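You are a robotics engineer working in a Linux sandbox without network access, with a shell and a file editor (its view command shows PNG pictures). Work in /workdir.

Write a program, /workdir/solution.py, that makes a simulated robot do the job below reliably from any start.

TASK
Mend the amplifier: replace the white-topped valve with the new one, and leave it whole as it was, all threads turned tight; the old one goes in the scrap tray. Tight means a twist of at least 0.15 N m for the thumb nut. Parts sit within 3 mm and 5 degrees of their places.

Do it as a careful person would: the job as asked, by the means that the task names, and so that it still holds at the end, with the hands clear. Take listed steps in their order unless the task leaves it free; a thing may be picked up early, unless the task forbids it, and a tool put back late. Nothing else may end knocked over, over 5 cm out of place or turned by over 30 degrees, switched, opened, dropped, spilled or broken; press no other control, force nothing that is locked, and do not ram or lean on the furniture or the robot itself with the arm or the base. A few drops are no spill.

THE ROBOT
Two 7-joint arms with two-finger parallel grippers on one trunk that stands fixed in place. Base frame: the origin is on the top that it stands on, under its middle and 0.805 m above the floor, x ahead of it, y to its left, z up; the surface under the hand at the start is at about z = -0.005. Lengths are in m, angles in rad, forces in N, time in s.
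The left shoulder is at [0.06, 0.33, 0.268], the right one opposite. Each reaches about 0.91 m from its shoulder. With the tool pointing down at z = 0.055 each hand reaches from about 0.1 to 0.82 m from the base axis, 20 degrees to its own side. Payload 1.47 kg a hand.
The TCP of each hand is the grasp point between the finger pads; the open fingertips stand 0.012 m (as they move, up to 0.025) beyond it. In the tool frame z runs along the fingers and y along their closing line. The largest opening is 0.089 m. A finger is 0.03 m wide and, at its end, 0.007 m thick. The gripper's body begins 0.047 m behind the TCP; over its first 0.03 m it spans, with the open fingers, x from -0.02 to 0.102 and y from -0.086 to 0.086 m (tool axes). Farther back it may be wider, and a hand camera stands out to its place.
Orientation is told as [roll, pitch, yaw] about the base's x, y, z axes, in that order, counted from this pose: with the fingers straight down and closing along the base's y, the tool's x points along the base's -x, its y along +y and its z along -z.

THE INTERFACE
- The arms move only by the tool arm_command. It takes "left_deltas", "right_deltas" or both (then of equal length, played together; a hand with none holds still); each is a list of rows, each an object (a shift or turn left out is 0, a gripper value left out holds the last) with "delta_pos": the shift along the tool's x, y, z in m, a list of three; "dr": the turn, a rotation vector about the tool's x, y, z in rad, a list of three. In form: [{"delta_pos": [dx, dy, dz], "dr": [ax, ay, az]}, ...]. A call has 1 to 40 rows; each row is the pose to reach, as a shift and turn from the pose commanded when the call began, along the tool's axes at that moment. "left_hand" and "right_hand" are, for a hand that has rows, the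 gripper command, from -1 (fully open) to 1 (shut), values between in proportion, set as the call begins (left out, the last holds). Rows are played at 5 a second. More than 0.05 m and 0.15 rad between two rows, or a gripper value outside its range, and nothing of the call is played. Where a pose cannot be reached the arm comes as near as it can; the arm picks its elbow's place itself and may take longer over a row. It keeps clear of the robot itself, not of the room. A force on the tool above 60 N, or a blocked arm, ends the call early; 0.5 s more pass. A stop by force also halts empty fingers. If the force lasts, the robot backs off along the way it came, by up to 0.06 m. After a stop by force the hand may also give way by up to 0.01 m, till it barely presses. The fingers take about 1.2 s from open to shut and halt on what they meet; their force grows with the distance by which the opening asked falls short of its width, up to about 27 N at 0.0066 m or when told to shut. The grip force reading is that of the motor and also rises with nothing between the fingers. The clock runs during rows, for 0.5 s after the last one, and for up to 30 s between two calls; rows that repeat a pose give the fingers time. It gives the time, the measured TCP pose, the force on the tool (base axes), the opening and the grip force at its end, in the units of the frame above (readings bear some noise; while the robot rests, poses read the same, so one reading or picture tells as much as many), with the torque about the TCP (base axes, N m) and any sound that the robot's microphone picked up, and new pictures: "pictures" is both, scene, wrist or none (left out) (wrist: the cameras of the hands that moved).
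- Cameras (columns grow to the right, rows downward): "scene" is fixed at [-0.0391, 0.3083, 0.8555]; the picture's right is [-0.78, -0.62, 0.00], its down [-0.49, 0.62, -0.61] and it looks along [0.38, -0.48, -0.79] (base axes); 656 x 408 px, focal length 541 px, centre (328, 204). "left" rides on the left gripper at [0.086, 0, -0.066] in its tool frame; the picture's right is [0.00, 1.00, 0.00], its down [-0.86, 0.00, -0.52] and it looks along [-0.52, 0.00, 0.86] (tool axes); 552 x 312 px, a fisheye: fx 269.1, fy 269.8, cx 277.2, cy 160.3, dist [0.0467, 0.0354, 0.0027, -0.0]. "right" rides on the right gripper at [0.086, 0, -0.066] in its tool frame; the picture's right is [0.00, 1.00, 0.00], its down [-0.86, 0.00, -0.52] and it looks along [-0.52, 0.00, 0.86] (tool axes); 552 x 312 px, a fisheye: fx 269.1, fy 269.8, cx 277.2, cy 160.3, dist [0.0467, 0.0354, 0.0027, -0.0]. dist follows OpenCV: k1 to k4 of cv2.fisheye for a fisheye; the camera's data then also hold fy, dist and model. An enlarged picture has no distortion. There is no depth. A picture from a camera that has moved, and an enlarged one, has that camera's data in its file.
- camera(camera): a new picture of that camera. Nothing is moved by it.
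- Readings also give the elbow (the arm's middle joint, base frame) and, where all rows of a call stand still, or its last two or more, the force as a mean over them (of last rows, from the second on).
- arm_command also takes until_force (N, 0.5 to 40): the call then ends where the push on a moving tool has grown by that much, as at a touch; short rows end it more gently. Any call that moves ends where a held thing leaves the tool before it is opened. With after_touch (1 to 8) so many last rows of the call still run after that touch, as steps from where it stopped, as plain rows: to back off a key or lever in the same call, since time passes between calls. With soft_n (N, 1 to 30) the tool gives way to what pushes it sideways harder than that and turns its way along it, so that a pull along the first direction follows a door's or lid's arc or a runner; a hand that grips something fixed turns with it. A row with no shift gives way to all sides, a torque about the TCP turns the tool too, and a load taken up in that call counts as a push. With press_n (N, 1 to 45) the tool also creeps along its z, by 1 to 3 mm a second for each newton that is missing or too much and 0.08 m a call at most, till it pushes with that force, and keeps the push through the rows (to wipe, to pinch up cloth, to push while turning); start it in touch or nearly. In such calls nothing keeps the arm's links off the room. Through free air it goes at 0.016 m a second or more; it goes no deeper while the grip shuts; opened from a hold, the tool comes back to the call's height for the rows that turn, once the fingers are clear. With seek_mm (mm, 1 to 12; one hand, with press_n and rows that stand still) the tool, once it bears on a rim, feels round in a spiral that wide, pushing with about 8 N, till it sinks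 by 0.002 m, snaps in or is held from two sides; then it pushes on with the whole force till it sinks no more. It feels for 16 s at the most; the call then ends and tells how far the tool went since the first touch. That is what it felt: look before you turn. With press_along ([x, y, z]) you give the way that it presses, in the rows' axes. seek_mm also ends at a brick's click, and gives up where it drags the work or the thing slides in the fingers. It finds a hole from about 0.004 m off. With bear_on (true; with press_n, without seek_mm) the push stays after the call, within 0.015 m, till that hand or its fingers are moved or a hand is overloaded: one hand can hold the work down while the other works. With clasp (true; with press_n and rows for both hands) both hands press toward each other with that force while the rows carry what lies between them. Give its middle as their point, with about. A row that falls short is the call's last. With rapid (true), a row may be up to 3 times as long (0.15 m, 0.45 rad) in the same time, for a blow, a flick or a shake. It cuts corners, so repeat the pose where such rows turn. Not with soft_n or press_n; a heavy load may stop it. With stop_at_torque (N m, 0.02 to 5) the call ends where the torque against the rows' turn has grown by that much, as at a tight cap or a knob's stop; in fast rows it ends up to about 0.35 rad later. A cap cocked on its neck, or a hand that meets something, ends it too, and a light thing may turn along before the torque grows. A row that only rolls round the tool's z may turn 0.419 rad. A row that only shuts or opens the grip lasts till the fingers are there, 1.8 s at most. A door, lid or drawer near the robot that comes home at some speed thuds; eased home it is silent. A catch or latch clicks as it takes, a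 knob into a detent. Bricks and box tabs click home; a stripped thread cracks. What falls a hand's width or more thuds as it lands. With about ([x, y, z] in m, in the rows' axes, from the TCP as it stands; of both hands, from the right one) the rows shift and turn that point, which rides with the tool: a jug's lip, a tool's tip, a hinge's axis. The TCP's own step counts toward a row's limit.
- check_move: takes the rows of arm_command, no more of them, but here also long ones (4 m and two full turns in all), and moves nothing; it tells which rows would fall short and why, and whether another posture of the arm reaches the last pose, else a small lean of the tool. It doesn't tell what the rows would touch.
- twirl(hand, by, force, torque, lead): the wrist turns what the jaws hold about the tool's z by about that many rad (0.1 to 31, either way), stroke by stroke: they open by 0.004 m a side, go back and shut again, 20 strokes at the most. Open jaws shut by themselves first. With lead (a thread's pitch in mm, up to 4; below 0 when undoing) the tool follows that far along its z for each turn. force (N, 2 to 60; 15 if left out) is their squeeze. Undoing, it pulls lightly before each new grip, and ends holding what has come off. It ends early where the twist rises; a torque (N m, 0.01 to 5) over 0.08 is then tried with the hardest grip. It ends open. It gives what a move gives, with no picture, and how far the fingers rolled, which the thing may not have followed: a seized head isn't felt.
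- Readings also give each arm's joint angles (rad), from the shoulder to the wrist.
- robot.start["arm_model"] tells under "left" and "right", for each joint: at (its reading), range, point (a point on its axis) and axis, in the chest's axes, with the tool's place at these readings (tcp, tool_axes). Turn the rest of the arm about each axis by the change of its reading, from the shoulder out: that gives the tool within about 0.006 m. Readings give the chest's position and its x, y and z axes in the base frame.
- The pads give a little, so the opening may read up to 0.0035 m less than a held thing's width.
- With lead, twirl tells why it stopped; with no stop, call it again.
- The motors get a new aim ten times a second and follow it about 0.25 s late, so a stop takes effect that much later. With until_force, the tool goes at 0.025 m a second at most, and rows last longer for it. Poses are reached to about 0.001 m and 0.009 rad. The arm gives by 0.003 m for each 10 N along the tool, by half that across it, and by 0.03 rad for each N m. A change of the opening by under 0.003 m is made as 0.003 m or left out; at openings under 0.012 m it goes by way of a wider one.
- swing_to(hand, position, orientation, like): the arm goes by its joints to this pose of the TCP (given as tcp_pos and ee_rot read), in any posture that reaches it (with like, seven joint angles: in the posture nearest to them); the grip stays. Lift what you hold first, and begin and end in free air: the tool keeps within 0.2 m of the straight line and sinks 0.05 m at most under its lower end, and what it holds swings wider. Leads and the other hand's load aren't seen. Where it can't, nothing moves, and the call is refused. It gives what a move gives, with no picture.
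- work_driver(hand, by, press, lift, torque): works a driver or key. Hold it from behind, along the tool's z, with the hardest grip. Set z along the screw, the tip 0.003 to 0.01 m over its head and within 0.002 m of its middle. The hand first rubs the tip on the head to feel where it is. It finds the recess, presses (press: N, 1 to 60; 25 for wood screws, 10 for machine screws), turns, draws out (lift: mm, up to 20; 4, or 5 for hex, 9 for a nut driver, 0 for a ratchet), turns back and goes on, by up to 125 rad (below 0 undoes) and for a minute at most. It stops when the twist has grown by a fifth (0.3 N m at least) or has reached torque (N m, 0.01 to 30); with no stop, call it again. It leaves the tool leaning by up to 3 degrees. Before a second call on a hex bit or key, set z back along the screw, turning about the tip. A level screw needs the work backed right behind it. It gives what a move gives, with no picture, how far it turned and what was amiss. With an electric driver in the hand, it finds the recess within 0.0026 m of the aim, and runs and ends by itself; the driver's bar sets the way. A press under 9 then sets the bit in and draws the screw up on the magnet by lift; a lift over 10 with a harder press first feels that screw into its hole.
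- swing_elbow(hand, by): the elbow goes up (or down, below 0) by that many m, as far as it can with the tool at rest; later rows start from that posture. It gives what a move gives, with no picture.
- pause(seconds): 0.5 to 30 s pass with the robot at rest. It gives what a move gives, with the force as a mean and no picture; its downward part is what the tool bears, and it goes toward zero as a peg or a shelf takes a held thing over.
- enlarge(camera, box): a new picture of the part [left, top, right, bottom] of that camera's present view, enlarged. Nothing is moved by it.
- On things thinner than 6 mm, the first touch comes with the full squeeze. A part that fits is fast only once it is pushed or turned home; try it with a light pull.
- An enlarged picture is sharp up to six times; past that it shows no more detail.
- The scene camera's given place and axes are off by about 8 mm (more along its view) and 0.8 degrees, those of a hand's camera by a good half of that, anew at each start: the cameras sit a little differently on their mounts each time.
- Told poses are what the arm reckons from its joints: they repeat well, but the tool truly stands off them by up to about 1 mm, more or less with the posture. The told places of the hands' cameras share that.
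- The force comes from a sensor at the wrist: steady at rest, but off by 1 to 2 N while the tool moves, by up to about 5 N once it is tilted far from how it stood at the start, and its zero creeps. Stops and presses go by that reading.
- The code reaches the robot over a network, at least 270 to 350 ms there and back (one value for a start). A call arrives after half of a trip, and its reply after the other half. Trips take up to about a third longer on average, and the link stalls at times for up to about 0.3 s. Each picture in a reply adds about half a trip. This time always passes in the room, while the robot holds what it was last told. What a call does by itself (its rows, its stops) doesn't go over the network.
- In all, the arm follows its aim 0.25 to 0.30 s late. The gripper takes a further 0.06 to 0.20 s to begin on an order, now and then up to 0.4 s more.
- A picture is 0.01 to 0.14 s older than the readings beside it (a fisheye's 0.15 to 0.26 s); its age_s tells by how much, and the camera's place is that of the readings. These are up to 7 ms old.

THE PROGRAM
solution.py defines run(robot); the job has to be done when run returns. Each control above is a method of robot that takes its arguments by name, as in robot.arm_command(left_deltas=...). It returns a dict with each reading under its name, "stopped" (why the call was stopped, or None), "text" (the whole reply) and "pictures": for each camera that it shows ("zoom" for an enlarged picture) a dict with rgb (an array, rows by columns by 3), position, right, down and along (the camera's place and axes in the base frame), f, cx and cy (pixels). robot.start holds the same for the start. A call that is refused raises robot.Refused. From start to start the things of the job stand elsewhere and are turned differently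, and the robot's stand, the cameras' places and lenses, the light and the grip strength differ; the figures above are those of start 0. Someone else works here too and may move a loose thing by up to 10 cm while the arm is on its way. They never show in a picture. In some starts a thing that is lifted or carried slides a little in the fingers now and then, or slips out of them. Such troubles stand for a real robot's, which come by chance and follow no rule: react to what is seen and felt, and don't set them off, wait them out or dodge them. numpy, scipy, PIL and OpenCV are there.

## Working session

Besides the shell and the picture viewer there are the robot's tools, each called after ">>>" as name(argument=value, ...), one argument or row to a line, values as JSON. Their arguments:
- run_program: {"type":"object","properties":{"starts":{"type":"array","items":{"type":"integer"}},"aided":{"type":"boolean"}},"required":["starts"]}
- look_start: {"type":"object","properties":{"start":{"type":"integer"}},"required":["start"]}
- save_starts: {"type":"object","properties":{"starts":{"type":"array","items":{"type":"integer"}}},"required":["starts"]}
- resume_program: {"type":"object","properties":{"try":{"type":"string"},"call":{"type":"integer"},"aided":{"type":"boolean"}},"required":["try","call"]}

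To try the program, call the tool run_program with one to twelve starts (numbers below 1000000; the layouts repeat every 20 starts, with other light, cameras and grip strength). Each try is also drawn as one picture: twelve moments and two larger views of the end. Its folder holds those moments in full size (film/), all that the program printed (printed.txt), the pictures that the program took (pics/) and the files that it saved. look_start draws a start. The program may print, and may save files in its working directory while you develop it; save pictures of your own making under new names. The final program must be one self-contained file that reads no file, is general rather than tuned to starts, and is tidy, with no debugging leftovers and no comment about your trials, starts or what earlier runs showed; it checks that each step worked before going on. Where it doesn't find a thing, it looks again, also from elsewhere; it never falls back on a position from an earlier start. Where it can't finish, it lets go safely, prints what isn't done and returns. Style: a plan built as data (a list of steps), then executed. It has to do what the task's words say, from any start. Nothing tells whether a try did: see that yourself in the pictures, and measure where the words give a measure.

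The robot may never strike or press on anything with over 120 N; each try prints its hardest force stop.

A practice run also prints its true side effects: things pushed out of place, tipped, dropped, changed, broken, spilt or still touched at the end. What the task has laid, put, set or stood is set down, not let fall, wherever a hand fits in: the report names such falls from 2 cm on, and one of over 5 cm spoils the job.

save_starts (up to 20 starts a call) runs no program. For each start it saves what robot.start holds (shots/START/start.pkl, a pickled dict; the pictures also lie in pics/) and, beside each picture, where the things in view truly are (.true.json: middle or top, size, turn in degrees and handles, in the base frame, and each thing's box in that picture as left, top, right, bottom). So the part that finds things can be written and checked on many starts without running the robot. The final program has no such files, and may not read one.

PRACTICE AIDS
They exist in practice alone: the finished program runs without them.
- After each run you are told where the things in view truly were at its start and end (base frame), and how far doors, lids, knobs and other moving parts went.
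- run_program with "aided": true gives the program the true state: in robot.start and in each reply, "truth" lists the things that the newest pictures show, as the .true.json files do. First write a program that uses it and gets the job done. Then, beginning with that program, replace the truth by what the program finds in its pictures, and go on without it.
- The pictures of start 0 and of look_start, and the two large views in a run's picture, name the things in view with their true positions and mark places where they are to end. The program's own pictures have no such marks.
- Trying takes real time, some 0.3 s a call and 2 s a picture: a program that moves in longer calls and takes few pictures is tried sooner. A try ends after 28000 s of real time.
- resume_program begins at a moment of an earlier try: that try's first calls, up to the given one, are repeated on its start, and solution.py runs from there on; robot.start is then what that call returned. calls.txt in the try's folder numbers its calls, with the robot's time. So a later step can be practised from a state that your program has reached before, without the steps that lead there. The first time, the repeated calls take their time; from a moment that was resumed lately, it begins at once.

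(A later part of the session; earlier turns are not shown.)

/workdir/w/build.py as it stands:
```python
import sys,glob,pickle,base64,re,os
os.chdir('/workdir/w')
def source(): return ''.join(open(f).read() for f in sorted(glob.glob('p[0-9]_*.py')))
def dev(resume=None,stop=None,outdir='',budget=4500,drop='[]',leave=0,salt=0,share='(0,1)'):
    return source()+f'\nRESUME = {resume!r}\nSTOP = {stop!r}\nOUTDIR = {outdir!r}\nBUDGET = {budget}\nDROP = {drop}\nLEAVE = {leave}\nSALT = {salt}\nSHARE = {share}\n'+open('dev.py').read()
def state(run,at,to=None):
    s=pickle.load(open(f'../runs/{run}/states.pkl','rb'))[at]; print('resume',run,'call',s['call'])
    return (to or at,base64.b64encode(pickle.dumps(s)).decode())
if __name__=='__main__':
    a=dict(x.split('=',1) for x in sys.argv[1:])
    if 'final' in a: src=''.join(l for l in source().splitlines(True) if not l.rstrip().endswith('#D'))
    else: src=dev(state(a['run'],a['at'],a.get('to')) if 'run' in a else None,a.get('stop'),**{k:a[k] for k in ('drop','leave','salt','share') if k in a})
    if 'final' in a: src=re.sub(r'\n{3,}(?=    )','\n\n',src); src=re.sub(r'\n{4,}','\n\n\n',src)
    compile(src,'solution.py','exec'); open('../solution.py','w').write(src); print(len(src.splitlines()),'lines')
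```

```bash
cd /workdir && wc -l w/p*.py w/dev.py w/build.py w/off.py && cat w/p1_base.py w/p2_parts.py
```

```text
  124 w/p1_base.py
  117 w/p2_parts.py
  237 w/p3_vision.py
  170 w/p4_arm.py
  709 w/p5_job.py
   96 w/dev.py
   14 w/build.py
   31 w/off.py
 1498 total
"""Mends the valve amplifier.

The left hand does the work and is guided by its own camera, which it first calibrates on a
thumb nut. The right hand holds the amplifier down while the old valve is pulled.

Poses are 4x4 matrices in the base frame. The amplifier's frame lies on the mat under the middle
of the cage, with x towards its back, y along the studs to the left and z up.
"""
from dataclasses import dataclass
from functools import partial
from itertools import product

import cv2
import numpy as np
from numpy.linalg import inv, norm
from scipy.interpolate import interp1d
from scipy.ndimage import map_coordinates
from scipy.optimize import least_squares
from scipy.spatial.transform import Rotation


class Setback(Exception):
    """A step did not go as meant."""


def require(holds, complaint):
    if not holds:
        raise Setback(complaint)


# ---------------------------------------------------------------------------------- geometry

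QUARTER = np.pi / 2
FLIP = np.diag([-1.0, 1.0, -1.0, 1.0])      # the tool pointing down, at yaw 0


def shift(x=0.0, y=0.0, z=0.0):
    pose = np.eye(4)
    pose[:3, 3] = x, y, z
    return pose


def turn(x=0.0, y=0.0, z=0.0):
    pose = np.eye(4)
    pose[:3, :3] = Rotation.from_rotvec([x, y, z]).as_matrix()
    return pose


def nudge(six):
    return shift(*six[:3]) @ turn(*six[3:])


def origin(pose):
    return pose[:3, 3]


def rotvec(pose):
    return Rotation.from_matrix(pose[:3, :3]).as_rotvec()


def heading(pose):
    """The turn of a roughly upright frame about the vertical."""
    return np.arctan2(pose[1, 0] - pose[0, 1], pose[0, 0] + pose[1, 1])


def apply(pose, points):
    return np.asarray(points) @ pose[:3, :3].T + origin(pose)


def unit(vectors):
    return vectors / norm(vectors, axis=-1, keepdims=True)


def wrap(angle):
    return (angle + np.pi) % (2 * np.pi) - np.pi


def spread(extent, step):
    """Values from -extent over 0 to extent, at most a step apart."""
    return np.linspace(-extent, extent, 2 * int(np.ceil(extent / step)) + 1)


def level(pose, z):
    """The upright pose with the same place and heading, at that height."""
    return shift(*origin(pose)[:2], z) @ turn(z=heading(pose))


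# An outline is an array of edge points, each row a position and the edge's direction there.

def arc(radius, y=0.0, z=0.0, count=40, first=0.0, last=2 * np.pi):
    angle = first + (last - first) * (np.arange(count) + 0.5) / count
    cos, sin, zero = np.cos(angle), np.sin(angle), np.zeros(count)
    return np.stack([radius * cos, y + radius * sin, z + zero, -sin, cos, zero], 1)


def line(start, end, count=20):
    return np.c_[np.linspace(start, end, count), np.tile(unit(np.subtract(end, start)), (count, 1))]


def oblong(half_x, half_y, corner=0.005):
    return np.vstack(
        [line((x, corner - half_y, 0), (x, half_y - corner, 0), 50) for x in (-half_x, half_x)]
        + [line((corner - half_x, y, 0), (half_x - corner, y, 0)) for y in (-half_y, half_y)])


def lathe(profile, marks, lens, spacing):
    """The outline of a thing that is round about z, as a lens at that place sees it.

    The profile lists (z, radius) upwards; at the heights in marks an edge runs round it.
    """
    facing, spans, pieces = np.arctan2(lens[1], lens[0]), [], []
    for (z0, r0), (z1, r1) in zip(profile, profile[1:]):
        grazing = (r0 + (r1 - r0) / (z1 - z0) * (lens[2] - z0)) / (norm(lens[:2]) + 1e-9)
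        spans.append(np.arccos(np.clip(grazing, -1, 1)))
        for angle in (facing - spans[-1], facing + spans[-1]) if abs(grazing) < 1 else ():
            ends = [(r * np.cos(angle), r * np.sin(angle), z) for z, r in ((z0, r0), (z1, r1))]
            pieces.append(line(*ends, int(np.hypot(z1 - z0, r1 - r0) * np.sin(spans[-1]) / spacing)))
    for (z, radius), below, above in zip(profile[1:], spans, spans[1:]):
        first, last = 0 if z in marks else min(below, above), max(below, above)
        pieces += [arc(radius, 0, z, int(radius * (last - first) / spacing),
                       facing + side * first, facing + side * last) for side in (-1, 1)]
    return np.vstack(pieces)


# ----------------------------------------------------------------------- the parts' measures

STUD_Y = 0.082                              # the studs stand this far to either side
SOCKETS_Y = (-0.044, 0.0, 0.044)
CHASSIS_TOP, SOCKET_TOP, BAR_TOP, CAGE_TOP, STUD_TOP, NUT_TOP = (
    0.043, 0.051, 0.119, 0.134, 0.145, 0.147)
LEVELS = (0, CHASSIS_TOP, 0.095, CAGE_TOP)  # of what a loose thing may come to lie on
CLEAR = 0.17                                # over the mat, for all that passes over the amplifier
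MAT_Z = 0.004                               # until it has been found by touch
MAT_BACK, MAT_LEFT, BENCH = 0.114, 0.36, -0.009
TRAY_FLOOR, TRAY_RIM = 0.004, 0.025
STAND = (-0.035, -0.195, 0.02)              # the top of a wooden ring on the mat
PITCH = 0.001

# A valve's frame is in its middle, with y towards its top.
VALVE_RADIUS, PIN_LENGTH, FOOT, BAND, DOME = 0.0105, 0.007, -0.03, (-0.018, -0.011), 0.012
VALVE_PROFILE = [(-0.029, 0.0104), (BAND[0], 0.0105), (BAND[1], 0.0105), (DOME, 0.0104),
                 (0.021, 0.0103), (0.026, 0.0068), (0.0285, 0.0018), (0.033, 0.0012)]
STUD_PROFILE = [(-0.008, 0.003), (-0.001, 0.003), (0.0, 0.002), (1e-6, 0.0)]

# What the hand has to keep off, as (x, y, half x, half y, top, rounding) in the amplifier's frame:
# chassis, transformers, studs and valves, the wooden ring, and the shelf with all that is under it.
FIXTURES = [(0.028, 0, 0.072, 0.125, CHASSIS_TOP, 0), (0.066, 0, 0.026, 0.103, 0.105, 0),
            (0, STUD_Y, 0, 0, STUD_TOP, 0.005), (0, -STUD_Y, 0, 0, STUD_TOP, 0.005),
            (0, 0, 0, 0.044, 0.115, VALVE_RADIUS), (*STAND[:2], 0, 0, STAND[2], 0.02),
            (0.39, 0, 0.2, 1, 1, 0)]
TRAY_WALLS = ([(x, 0, 0.002, 0.048, 0, 0) for x in (-0.053, 0.053)]
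              + [(0, y, 0.053, 0.002, 0, 0) for y in (-0.048, 0.048)])


def stud_edges(lens):
    return lathe(STUD_PROFILE, [0.0], lens, 0.0003)


def valve_edges(lens):
    lying = turn(x=-QUARTER)
    outline = lathe(VALVE_PROFILE, [*BAND, DOME], apply(inv(lying), lens), 0.001)
    return np.c_[apply(lying, outline[:, :3]), apply(lying, outline[:, 3:])]


def plate_edges(half_x, half_y, radius, z=0.0):
    """A plate with a circle at each stud."""
    return np.vstack([oblong(half_x, half_y), arc(radius, STUD_Y, z), arc(radius, -STUD_Y, z)])


@dataclass(eq=False)
class Shape:
    """What a thing looks like, and how it is looked for."""
    edges: object                           # its outline, or what gives that for a lens' place
    half: tuple                             # of its extent in x and y
    twist: float                            # how far it turns either way until it looks the same
    hint: float                             # the share of its outline that is worth a closer look
    proof: float                            # the share that has to be seen from close by
    cell: float = 0.0005                    # the grain at which it is matched
    reds: tuple = ()                        # (point, how much red there speaks for it) pairs

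    def outline(self, view, pose):
        return self.edges(origin(inv(pose) @ view.camera)) if callable(self.edges) else self.edges


NUT = Shape(np.vstack([arc(0.012, count=60), arc(0.0032)]), (0.012, 0.012), 0, 0.6, 0.7, 0.0003)
STUD = Shape(stud_edges, (0.005, 0.005), 0, 0.5, 0.5, 0.0002)
CAGE = Shape(plate_edges(0.027, 0.097, 0.0039), (0.027, 0.097), QUARTER, 0.45, 0.5)
BAR = Shape(plate_edges(0.011, 0.09, 0.0035), (0.011, 0.09), QUARTER, 0.5, 0.68)
VALVE = Shape(valve_edges, (VALVE_RADIUS, 0.036), np.pi, 0.48, 0.68, reds=(
    ((0, np.mean(BAND), VALVE_RADIUS), 0.3), ((0, 0.002, 0.007), -0.15), ((0, -0.027, 0.005), -0.15)))
TRAY = Shape(oblong(0.055, 0.05, 0.012), (0.055, 0.05), QUARTER, 0.45, 0.45)
CLOSED_TOP = Shape(plate_edges(0.027, 0.097, 0.012, NUT_TOP - CAGE_TOP), (0.027, 0.097), 0.5, 0.4, 0.4)


@dataclass(eq=False)
class Part:
    """A loose thing. Its frame is in the middle of its top, unless it is a valve."""
    name: str
    shape: Shape
    height: float                           # of its frame over what it lies on
    grip: float = 0.0                       # of the TCP over its top
    seat: np.ndarray = None                 # where it belongs, in the amplifier's frame
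    parking: np.ndarray = None              # where it waits, likewise
    via: np.ndarray = None                  # where it passes between the two
    lying: np.ndarray = None                # where it was last known to be, while it is off
    lost: bool = False
    rough: bool = False                     # only its middle line is known, not which side is up

    @property
    def width(self):
        return 2 * self.shape.half[0]

    @property
    def blocks(self):
        top = VALVE_RADIUS if self.shape is VALVE else 0
        return TRAY_WALLS if self.shape is TRAY else [(0, 0, *self.shape.half, top, 0)]

    @property
    def footprint(self):
        """What it covers where it lies, as rows of x, y, z and a radius."""
        half_x, half_y = self.shape.half
        return np.array([(0, y, -self.height, half_x) for y in spread(half_y - half_x / 2, half_x)])


def list_parts():
    crosswise, ready = turn(z=QUARTER), shift(0.02, 0.26)
    over_left_stud = shift(0, STUD_Y, CLEAR + 0.013)
    return {part.name: part for part in (
        Part('left nut', NUT, 0.013, 0.015, seat=shift(0, STUD_Y, NUT_TOP),
             parking=shift(0.09, 0.26), via=over_left_stud),
        Part('right nut', NUT, 0.013, 0.015, seat=shift(0, -STUD_Y, NUT_TOP),
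             parking=shift(0.09, 0.22), via=over_left_stud),
        Part('cage', CAGE, 0.091, -0.003, seat=shift(z=CAGE_TOP),
             parking=shift(-0.01, 0.57) @ crosswise, via=shift(z=CLEAR + 0.091)),
        Part('bar', BAR, 0.008, 0.018, seat=shift(z=BAR_TOP),
             parking=shift(0.02, 0.34) @ crosswise, via=shift(z=CLEAR + 0.008) @ turn(z=0.8)),
        Part('old valve', VALVE, VALVE_RADIUS, parking=ready),
        Part('new valve', VALVE, VALVE_RADIUS, parking=ready),
        Part('scrap tray', TRAY, TRAY_RIM))}
```

```bash
cd /workdir && cat w/p3_vision.py
```

```text
# ------------------------------------------------------------------------------------ seeing

def sample(image, pixels):
    pixels = pixels.astype(np.float32)
    return cv2.remap(image, pixels[..., 0], pixels[..., 1], cv2.INTER_LINEAR,
                     borderMode=cv2.BORDER_REPLICATE)


def told_pose(picture):
    pose = shift(*picture['position'])
    pose[:3, :3] = np.array([picture['right'], picture['down'], picture['along']]).T
    return pose


def is_red(rgb, share=0.48):
    return (rgb[..., 1] < share * rgb[..., 0]) & (rgb[..., 2] < (share + 0.14) * rgb[..., 0])


class View:
    """An enlarged picture of the hand's camera."""

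    def __init__(self, eye, picture):
        self.eye = eye
        self.tool = told_pose(picture) @ inv(eye.MOUNT)
        self.rgb = np.asarray(picture['rgb'], np.float32)
        self.focal = picture['f']
        self.centre = np.array([picture['cx'], picture['cy']]) - 0.5

    @property
    def camera(self):
        return self.eye.camera_at(self.tool)

    def project(self, points):
        local = apply(inv(self.camera), points)
        return self.centre + self.focal * local[..., :2] / np.maximum(local[..., 2:], 1e-4)

    def shows(self, pixels, margin=2):
        size = np.array(self.rgb.shape[1::-1])
        return np.all((pixels > margin) & (pixels < size - 1 - margin), -1)

    def onto(self, plane, points):
        """Where the rays through these points meet the xy plane of a pose, in that frame."""
        lens, points = origin(inv(plane) @ self.camera), apply(inv(plane), points)
        return lens + (points - lens) * (lens[2] / (lens[2] - points[..., 2:]))

    def flatten(self, plane, half, cell):
        """The picture as it lies in the xy plane of a pose, and which cells it covers."""
        x, y = np.meshgrid(*[np.arange(-n, n + 1) * cell for n in half])
        pixels = self.project(apply(plane, np.stack([x, y, 0 * x], -1)))
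        blur = max(0.8, 0.4 * cell * self.focal / norm(origin(plane) - origin(self.camera)))
        return sample(cv2.GaussianBlur(self.rgb, (0, 0), blur), pixels), self.shows(pixels)

    def colour(self, pose, half):
        """The prevailing colour in a square round a pose."""
        return np.median(self.flatten(pose, (8, 8), half / 8)[0], axis=(0, 1))

    def red_streaks(self, plane, share):
        """The poses of long, narrow red patches as they lie in the xy plane of a pose."""
        flat, covered = self.flatten(plane, (220, 220), 0.001)
        red = np.uint8(is_red(flat, share) & covered)
        for patch in cv2.findContours(red, cv2.RETR_EXTERNAL, cv2.CHAIN_APPROX_SIMPLE)[0]:
            middle, size, degrees = cv2.minAreaRect(patch - 220)
            if max(size) > 70 and min(size) < 50:
                angle = np.radians(degrees) + QUARTER * (size[0] > size[1])
                yield plane @ shift(*np.array(middle) / 1000) @ turn(z=wrap(2 * angle) / 2)

    def slide(self, shape, guess, reach, cell, taken):
        """Slides a shape in its plane to where the edges run its way; gives score and pose."""
        outline = shape.outline(self, guess)
        points = self.onto(guess, apply(guess, outline[:, :3]))
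        way = unit(self.onto(guess, apply(guess, outline[:, :3] + 1e-4 * outline[:, 3:])) - points)
        cells = np.round(points[:, :2] / cell).astype(int)
        half, spare = np.abs(cells).max(0), int(reach / cell)
        kernel = np.zeros((2 * half[1] + 1, 2 * half[0] + 1, 2), np.float32)
        np.add.at(kernel, tuple((cells + half).T[::-1]),
                  np.c_[way[:, 1] ** 2 - way[:, 0] ** 2, -2 * way[:, 0] * way[:, 1]] / len(way))
        flat, covered = self.flatten(guess, half + spare, cell)
        dy, dx = np.gradient(cv2.GaussianBlur(np.log(flat + 25), (0, 0), 1), axis=(0, 1))
        xx, yy, xy = (dx * dx).sum(2), (dy * dy).sum(2), (dx * dy).sum(2)
        field = np.dstack([xx - yy, 2 * xy]) * (covered / (xx + yy + 0.03 ** 2))[..., None]
        scores = cv2.matchTemplate(field.astype(np.float32), kernel, cv2.TM_CCORR)
        for point, weight in shape.reds:
            x, y = np.clip(self.onto(guess, apply(guess, point))[:2] / cell + half, 0, 2 * half).astype(int)
            scores += weight * is_red(flat[y:y + 2 * spare + 1, x:x + 2 * spare + 1])
        for place in taken:
            spot = (self.onto(guess, origin(place))[:2] / cell + spare).astype(int).tolist()
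            cv2.circle(scores, spot, int(np.clip(max(shape.half), 0.02, 0.036) / cell), 0, -1)
        _, score, _, best = cv2.minMaxLoc(scores)
        return score, guess @ shift(*(np.array(best) - spare) * cell)

    def match(self, shape, guess, reach, twist=0.0, depth=0.0, tilt=0.0, taken=()):
        """The best score and pose of a shape, so far shifted, turned, raised and tipped at most.

        It is not looked for at places that are taken.
        """
        cell = shape.cell * (1 + 15 * reach + 5 * tilt)
        share = 2 * cell / max(shape.half)
        lens = origin(inv(guess) @ self.camera)
        guesses = [guess @ shift(*lens * rise / lens[2]) @ turn(z=angle) @ turn(x=tip)
                   for rise in spread(depth, share * lens[2])
                   for angle in spread(min(twist, shape.twist), share)
                   for tip in spread(tilt, share * lens[2] / max(shape.half))]
        return max((self.slide(shape, each, reach, cell, taken) for each in guesses),
                   key=lambda hit: hit[0])

    def trace(self, outline, pose, reach):
        """The edge next to each point of an outline: its pixel, its normal and its weight."""
        pixels = self.project(apply(pose, outline[:, :3]))
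        way = unit(self.project(apply(pose, outline[:, :3] + 1e-4 * outline[:, 3:])) - pixels)
        normal = way[:, ::-1] * [1, -1]
        steps = np.arange(-reach - 1, reach + 1.01, 0.5)
        across = steps[None, :, None] * normal[:, None]
        profile = np.mean([sample(self.rgb, (pixels + k * way)[:, None] + across)
                           for k in range(-3, 4)], 0)
        slope, steps = norm(profile[:, 4:] - profile[:, :-4], axis=2), steps[2:-2]
        best = (slope * np.exp(-0.5 * (steps / reach) ** 2)).argmax(1)
        peak = slope[np.arange(len(best)), best]
        mass = np.maximum(slope - 0.6 * peak[:, None], 1e-9) * (abs(steps - steps[best, None]) <= 2)
        offset = (mass * steps).sum(1) / mass.sum(1)
        contrast = peak / (norm(profile.mean(1), axis=1) + 40)
        weight = np.clip(contrast / 0.05 - 0.4, 0, 1) * self.shows(pixels, reach)
        return pixels + offset[:, None] * normal, normal, weight

    def gaps(self, outline, pose, edges):
        """How many pixels each point of an outline lies off its traced edge."""
        return ((self.project(apply(pose, outline[:, :3])) - edges[0]) * edges[1]).sum(1)

    def support(self, outline, pose):
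        """The share of an outline that lies on edges."""
        edges = self.trace(outline, pose, 3)
        return np.mean(edges[2] * (abs(self.gaps(outline, pose, edges)) < 1.5))


def fit(sights, guess, slack, reaches=(8, 4, 2.5)):
    """Draws a pose onto the edges in (view, outline) pairs; slack is its six-fold leeway."""
    slack, six = np.maximum(slack, 1e-6), np.zeros(6)
    for reach in reaches:
        traces = [view.trace(outline, guess @ nudge(six * slack), reach) for view, outline in sights]

        def misfit(trial):
            pose = guess @ nudge(trial * slack)
            gaps = np.concatenate([edges[2] * view.gaps(outline, pose, edges)
                                   for (view, outline), edges in zip(sights, traces)])
            return np.r_[gaps / np.sqrt(1 + (2 * gaps / reach) ** 2), 3 * trial]

        six = least_squares(misfit, six, max_nfev=20).x
    overlay(sights, guess @ nudge(six * slack))  #D
    return guess @ nudge(six * slack)


def fit_red(views, guess, share):
    """Draws the bar's middle line into what is red in the views; gives agreement and pose."""
    middle = np.array([(0, y, -0.004) for y in spread(0.13, 0.004)])
    on_bar = abs(middle[:, 1]) < BAR.half[1]
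    reds = [np.float64(is_red(view.rgb, share)) for view in views]

    def placed(values):
        return guess @ shift(*values[:3] / 10) @ turn(z=values[3]) @ turn(x=values[4])

    def misfit(values, maps):
        points = apply(placed(values), middle)
        return np.concatenate([on_bar - map_coordinates(red, view.project(points).T[::-1], order=1)
                               for view, red in zip(views, maps)])

    trials = [np.r_[0, 0, 0, 0, pitch] for pitch in spread(0.8, 0.4)]
    for blur in (20, 9):
        maps = [cv2.GaussianBlur(red, (0, 0), blur) for red in reds]
        trials = [least_squares(misfit, trial, args=(maps,), max_nfev=80).x for trial in trials]
    best = min(trials, key=lambda trial: norm(misfit(trial, maps)))
    overlay([(view, middle[on_bar]) for view in views], placed(best))  #D
    return 1 - abs(misfit(best, reds)).mean(), placed(best)


class Eye:
    """The camera on a hand, with what is known of how it truly sits."""
    MOUNT = shift(0.0868, -0.0012, -0.065) @ turn(-0.4258, -0.4258, 1.5284)

    def __init__(self, robot, arm):
        self.robot, self.arm = robot, arm
        self.lens = robot.start['pictures'][arm.side]
        self.error = np.zeros(6)            # of the camera on its mount
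        self.sag = np.zeros(2)              # of the hand, about the base's x and y
        self.view = None                    # the latest

    def true_tool(self, tool):
        return tool @ turn(*tool[:2, :3].T @ self.sag)

    def camera_at(self, tool):
        return self.true_tool(tool) @ self.MOUNT @ nudge(self.error)

    def look(self, pose, half_x, half_y):
        """An enlarged picture that covers an oblong in the xy plane of a pose."""
        corners = [(x, y, 0) for x in (-half_x, half_x) for y in (-half_y, half_y)]
        rays = apply(inv(self.camera_at(self.arm.tool)) @ pose, corners)
        off_axis = np.arctan2(norm(rays[:, :2], axis=1), rays[:, 2])
        radius = self.lens['f'] * off_axis * np.polyval([*self.lens['dist'][::-1], 1], off_axis ** 2)
        pixels = unit(rays[:, :2]) * radius[:, None] + [self.lens['cx'], self.lens['cy']]
        height, width = self.lens['rgb'].shape[:2]
        u, v = np.clip((pixels.min(0) + pixels.max(0)) / 2, 8, [width - 8, height - 8])
        half = np.clip(1.15 * np.abs(pixels - [u, v]).max(), width / 12, width / 2.5)
        u, rise = np.clip(u, half, width - half), min(half / 2, v, height - v)
        box = [int(u - half), int(v - rise), int(u + half), int(v + rise)]
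        self.view = View(self, self.robot.enlarge(camera=self.arm.side, box=box)['pictures']['zoom'])
        return self.view

    def see(self, shape, guess, reach, twist=0.0, depth=0.0, tilt=0.0, proof=None):
        """The exact pose of a shape that is close to a guess, or None if it is not there."""
        view = self.look(guess, *np.add(shape.half, reach))
        pose = view.match(shape, guess, reach, twist, depth, tilt)[1]
        slack = [reach, reach, depth, tilt, tilt / 10, min(twist, shape.twist)]
        outline = shape.outline(view, pose)
        pose = fit([(view, outline)], pose, slack, (4, 2.5) if shape is STUD else (8, 4, 2.5))
        note('see', shape.half, view.support(outline, pose), (origin(inv(guess) @ pose) * 1000).round(2), (rotvec(inv(guess) @ pose) * 1000).round(), origin(pose))  #D
        return pose if view.support(outline, pose) > (proof or shape.proof) else None

    def calibrate(self, sightings, tops, felt_z):
        """Finds the camera's true seat and the tops of the nuts from (nut, view, edges) sightings.

        Pictures can't tell the height of the camera from that of the nuts, so the first nut's
        height comes from a touch.
        """
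        def misfit(values):
            self.error, self.sag = values[:6], values[6:8]
            tops = values[8:].reshape(2, 3)
            gaps = [edges[2] * view.gaps(NUT.edges, shift(*tops[nut]), edges)
                    * norm(origin(view.camera) - tops[nut]) / view.focal
                    for nut, view, edges in sightings]
            return 1000 * np.concatenate(gaps + [[10 * (tops[0, 2] - felt_z)], 0.1 * values[3:8]])

        best = least_squares(misfit, np.r_[np.zeros(8), origin(tops[0]), origin(tops[1])], x_scale=1e-3,
                             loss='soft_l1', f_scale=0.5).x
        spread = np.mean(np.abs(misfit(best)))
        note('calibration', best * 1000, spread)  #D
        require(spread < 0.4, 'the views of the nuts do not agree')
        return best[8:].reshape(2, 3)
```

```bash
cd /workdir && cat w/p4_arm.py
```

```text
# ------------------------------------------------------------------------------------ moving

WIDEST = 0.0888
NEAREST, FARTHEST = 0.265, 0.62             # from the shoulder, for the upright hand at ease
GIVE = 0.00025                              # m for each newton that the arm pushes with, at the least
FINGERTIP = 0.0243                          # beyond the TCP, with the fingers nearly shut


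def hand_balls(width):
    """The hand with that opening, as rows of x, y, z in the tool's frame and a radius."""
    balls = [(0.05, 0, -0.09, 0.025)] + [(0, 0, z, 0.045) for z in np.linspace(-0.11, -0.27, 6)]
    for side in (-1, 1):
        balls += [(x, side * (width / 2 + radius), z, radius)
                  for x in np.linspace(-0.0115, 0.0115, 5)
                  for z, radius in ((0.021, 0.0035), (0.016, 0.004), (0.01, 0.005), (0.002, 0.006),
                                    (-0.01, 0.007))]
        balls += [(0, side * (width / 2 + 0.022), -0.036, 0.017),
                  (0, side * (width / 4 + 0.036), -0.062, 0.019),
                  (0.086, side * 0.012, -0.067, 0.021)]
    return np.array(balls)


def clearance(pose, balls, blocks):
    """How far balls at a pose keep off (frame, block) pairs; a block is laid out as in FIXTURES."""
    least = np.inf
    for frame, (x, y, half_x, half_y, top, rounding) in blocks:
        local = apply(inv(frame) @ pose, balls[:, :3]) - [x, y, top]
        aside = norm(np.maximum(np.abs(local[:, :2]) - [half_x, half_y], 0), axis=1) - rounding
        away = np.hypot(np.maximum(aside, 0), np.maximum(local[:, 2], 0))
        least = min(least, (away - balls[:, 3]).min())
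    return least


class Arm:
    """One arm with its gripper and its latest readings."""

    def __init__(self, robot, side):
        self.robot, self.side = robot, side
        self.shoulder = np.add(robot.start['chest position'],
                               robot.start['arm_model'][side]['point'][0])
        self.read(robot.start)
        self.aim = self.tool

    def read(self, reply):
        def value(name):
            return np.array(reply[f'{self.side}_{name}'])

        attitude = Rotation.from_euler('xyz', value('ee_rot')).as_rotvec()
        self.tool = shift(*value('tcp_pos')) @ turn(*attitude) @ FLIP
        self.force, self.torque = value('ft_force'), value('ft_torque')
        self.width = float(value('width'))
        self.text, self.stopped = reply['text'], reply['stopped']

    def polar(self, pose):
        """A tool pose as reach, bearing, height, wrist turn and tilt, all about the shoulder."""
        x, y, _ = origin(pose) - self.shoulder
        bearing, yaw = np.arctan2(y, x), heading(pose @ FLIP)
        tilt = rotvec(pose @ FLIP @ turn(z=-yaw))
        return np.array([np.hypot(x, y), bearing, pose[2, 3], wrap(yaw - bearing - np.pi), *tilt[:2]])

    def from_polar(self, reach, bearing, height, wrist, tilt_x=0.0, tilt_y=0.0):
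        x, y = self.shoulder[:2] + reach * np.array([np.cos(bearing), np.sin(bearing)])
        return shift(x, y, height) @ turn(tilt_x, tilt_y) @ turn(z=wrist + bearing + np.pi) @ FLIP

    def with_wrist(self, pose, wrist):
        """The upright tool pose at the same place with that turn of the wrist."""
        return self.from_polar(*self.polar(pose)[:3], wrist)

    def route(self, poses, step=0.04, swing=0.13):
        """Rows of poses that lead straight on, but round the shoulder and short of the wrist's limit."""
        path = []
        for start, end in zip([self.aim, *poses], poses):
            fine = np.linspace(self.polar(start), self.polar(end), 100)
            x, y, _ = (np.linspace(origin(start), origin(end), 100) - self.shoulder).T
            fine[:, 0] = np.maximum(np.hypot(x, y), np.minimum(fine[:, 0], NEAREST))
            fine[:, 1] = np.arctan2(y, x)
            reach, bearing, height, wrist, *tilt = np.diff(fine, axis=0).T
            length = norm([reach, bearing * fine[1:, 0], height], axis=0)
            angle = abs(wrist + bearing) + norm(tilt, axis=0)
            count = np.r_[0, np.cumsum(np.maximum(length / step, angle / swing) + 1e-9)]
            marks = np.linspace(0, count[-1], max(1, int(count[-1] + 0.99)) + 1)[1:]
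            path += [self.from_polar(*row) for row in interp1d(count, fine, axis=0)(marks)]
        return path

    def rows(self, path):
        """A path as shifts and turns from the present aim; a turn goes on past a half turn."""
        rows, last = [], np.zeros(3)
        for move in inv(self.aim) @ path:
            angle = rotvec(move)
            last = angle if norm(angle - last) < np.pi else angle - 2 * np.pi * unit(angle)
            rows.append({'delta_pos': origin(move).tolist(), 'dr': last.tolist()})
        return {f'{self.side}_deltas': rows}

    def can_reach(self, *poses):
        reply = self.robot.check_move(**self.rows(self.route(poses, 0.1, 0.35)))
        note('check', reply['text'][:200])  #D
        return 'every row is in reach' in reply['text']

    def play(self, path, width=None, **manner):
        """Follows a path; tells whether it was stopped on the way."""
        if width is not None:
            manner[f'{self.side}_hand'] = float(np.clip(1 - 2 * width / WIDEST, -1, 1))
        for first in range(0, len(path), 40):
            piece = path[first:first + 40]
            self.read(self.robot.arm_command(**self.rows(piece), **manner))
            short = 'out of reach' in self.text
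            track(self, piece[-1], manner)  #D
            self.aim = self.tool if self.stopped or short or 'press_n' in manner else piece[-1]
            require(not short, f'the {self.side} arm could not reach')
            require('left the tool' not in (self.stopped or ''), 'what was held slipped out')
            if self.stopped:
                return True
        return False

    def move(self, *poses, step=0.04, width=None):
        path = self.route(poses, step)
        require(not self.play(path + path[-1:], width), f'the arm was stopped: {self.stopped}')

    def travel(self, pose, height, width=None):
        """Goes up to a height, across and down to a pose, and feels its way once it is low."""
        up, over, low = [shift(z=max(0, z - end[2, 3])) @ end
                         for end, z in ((self.aim, height), (pose, height), (pose, height - 0.055))]
        self.move(up, over, low, width=width)
        if low[2, 3] > pose[2, 3]:
            require(not self.feel(pose, 6, 0.005), 'something stood in the way')
            self.rest()

    def settle(self, pose, points=((0, 0, 0),)):
        """Goes to a pose and trims it until these points of the tool stand over their places."""
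        self.move(pose, step=0.02)
        for enough in np.linspace(0.0003, 0.0006, 7):
            if norm((apply(pose, points) - apply(self.tool, points))[:, :2], axis=1).max() < enough:
                break
            miss = inv(self.tool) @ shift(z=self.tool[2, 3] - pose[2, 3]) @ pose
            self.play([self.aim @ nudge(0.6 * np.r_[origin(miss), rotvec(miss)])] * 2)

    def feel(self, pose, force, step=0.002):
        """Goes towards a pose until the push has grown by that force; tells whether it has."""
        return self.play(self.route([pose], step), until_force=force)

    def lower(self, depth, force, step=0.002):
        return self.feel(shift(z=-depth) @ self.aim, force, step)

    def lift(self, height, step=0.02):
        self.move(shift(z=height) @ self.aim, step=step)

    def press(self, force, **manner):
        """Pushes straight down with that force; tells whether it was stopped."""
        return self.play([self.aim] * 8, press_n=force, press_along=(-self.aim[2, :3]).tolist(), **manner)

    def back_off(self, height):
        """Rises with care after a push, which leaves the arm's own aim unknown until it is free."""
        caught = height > 0 and self.lower(-height, 40, step=0.005)
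        self.rest()
        self.aim = self.tool
        return not caught

    def roll(self, angle, rise, width=None, step=0.41, **manner):
        """Sets the fingers, then turns the upright tool anticlockwise while it rises."""
        shares = np.linspace(0, 1, int(np.ceil(abs(angle) / step)) + 1)[1:]
        path = [shift(z=rise * share) @ self.aim @ turn(z=-angle * share) for share in shares]
        return self.play([self.aim] * (0 if width is None else 4) + path, width, **manner)

    def grip(self, width):
        self.play([self.aim], width)

    def rest(self):
        self.read(self.robot.pause(seconds=0.5))
```

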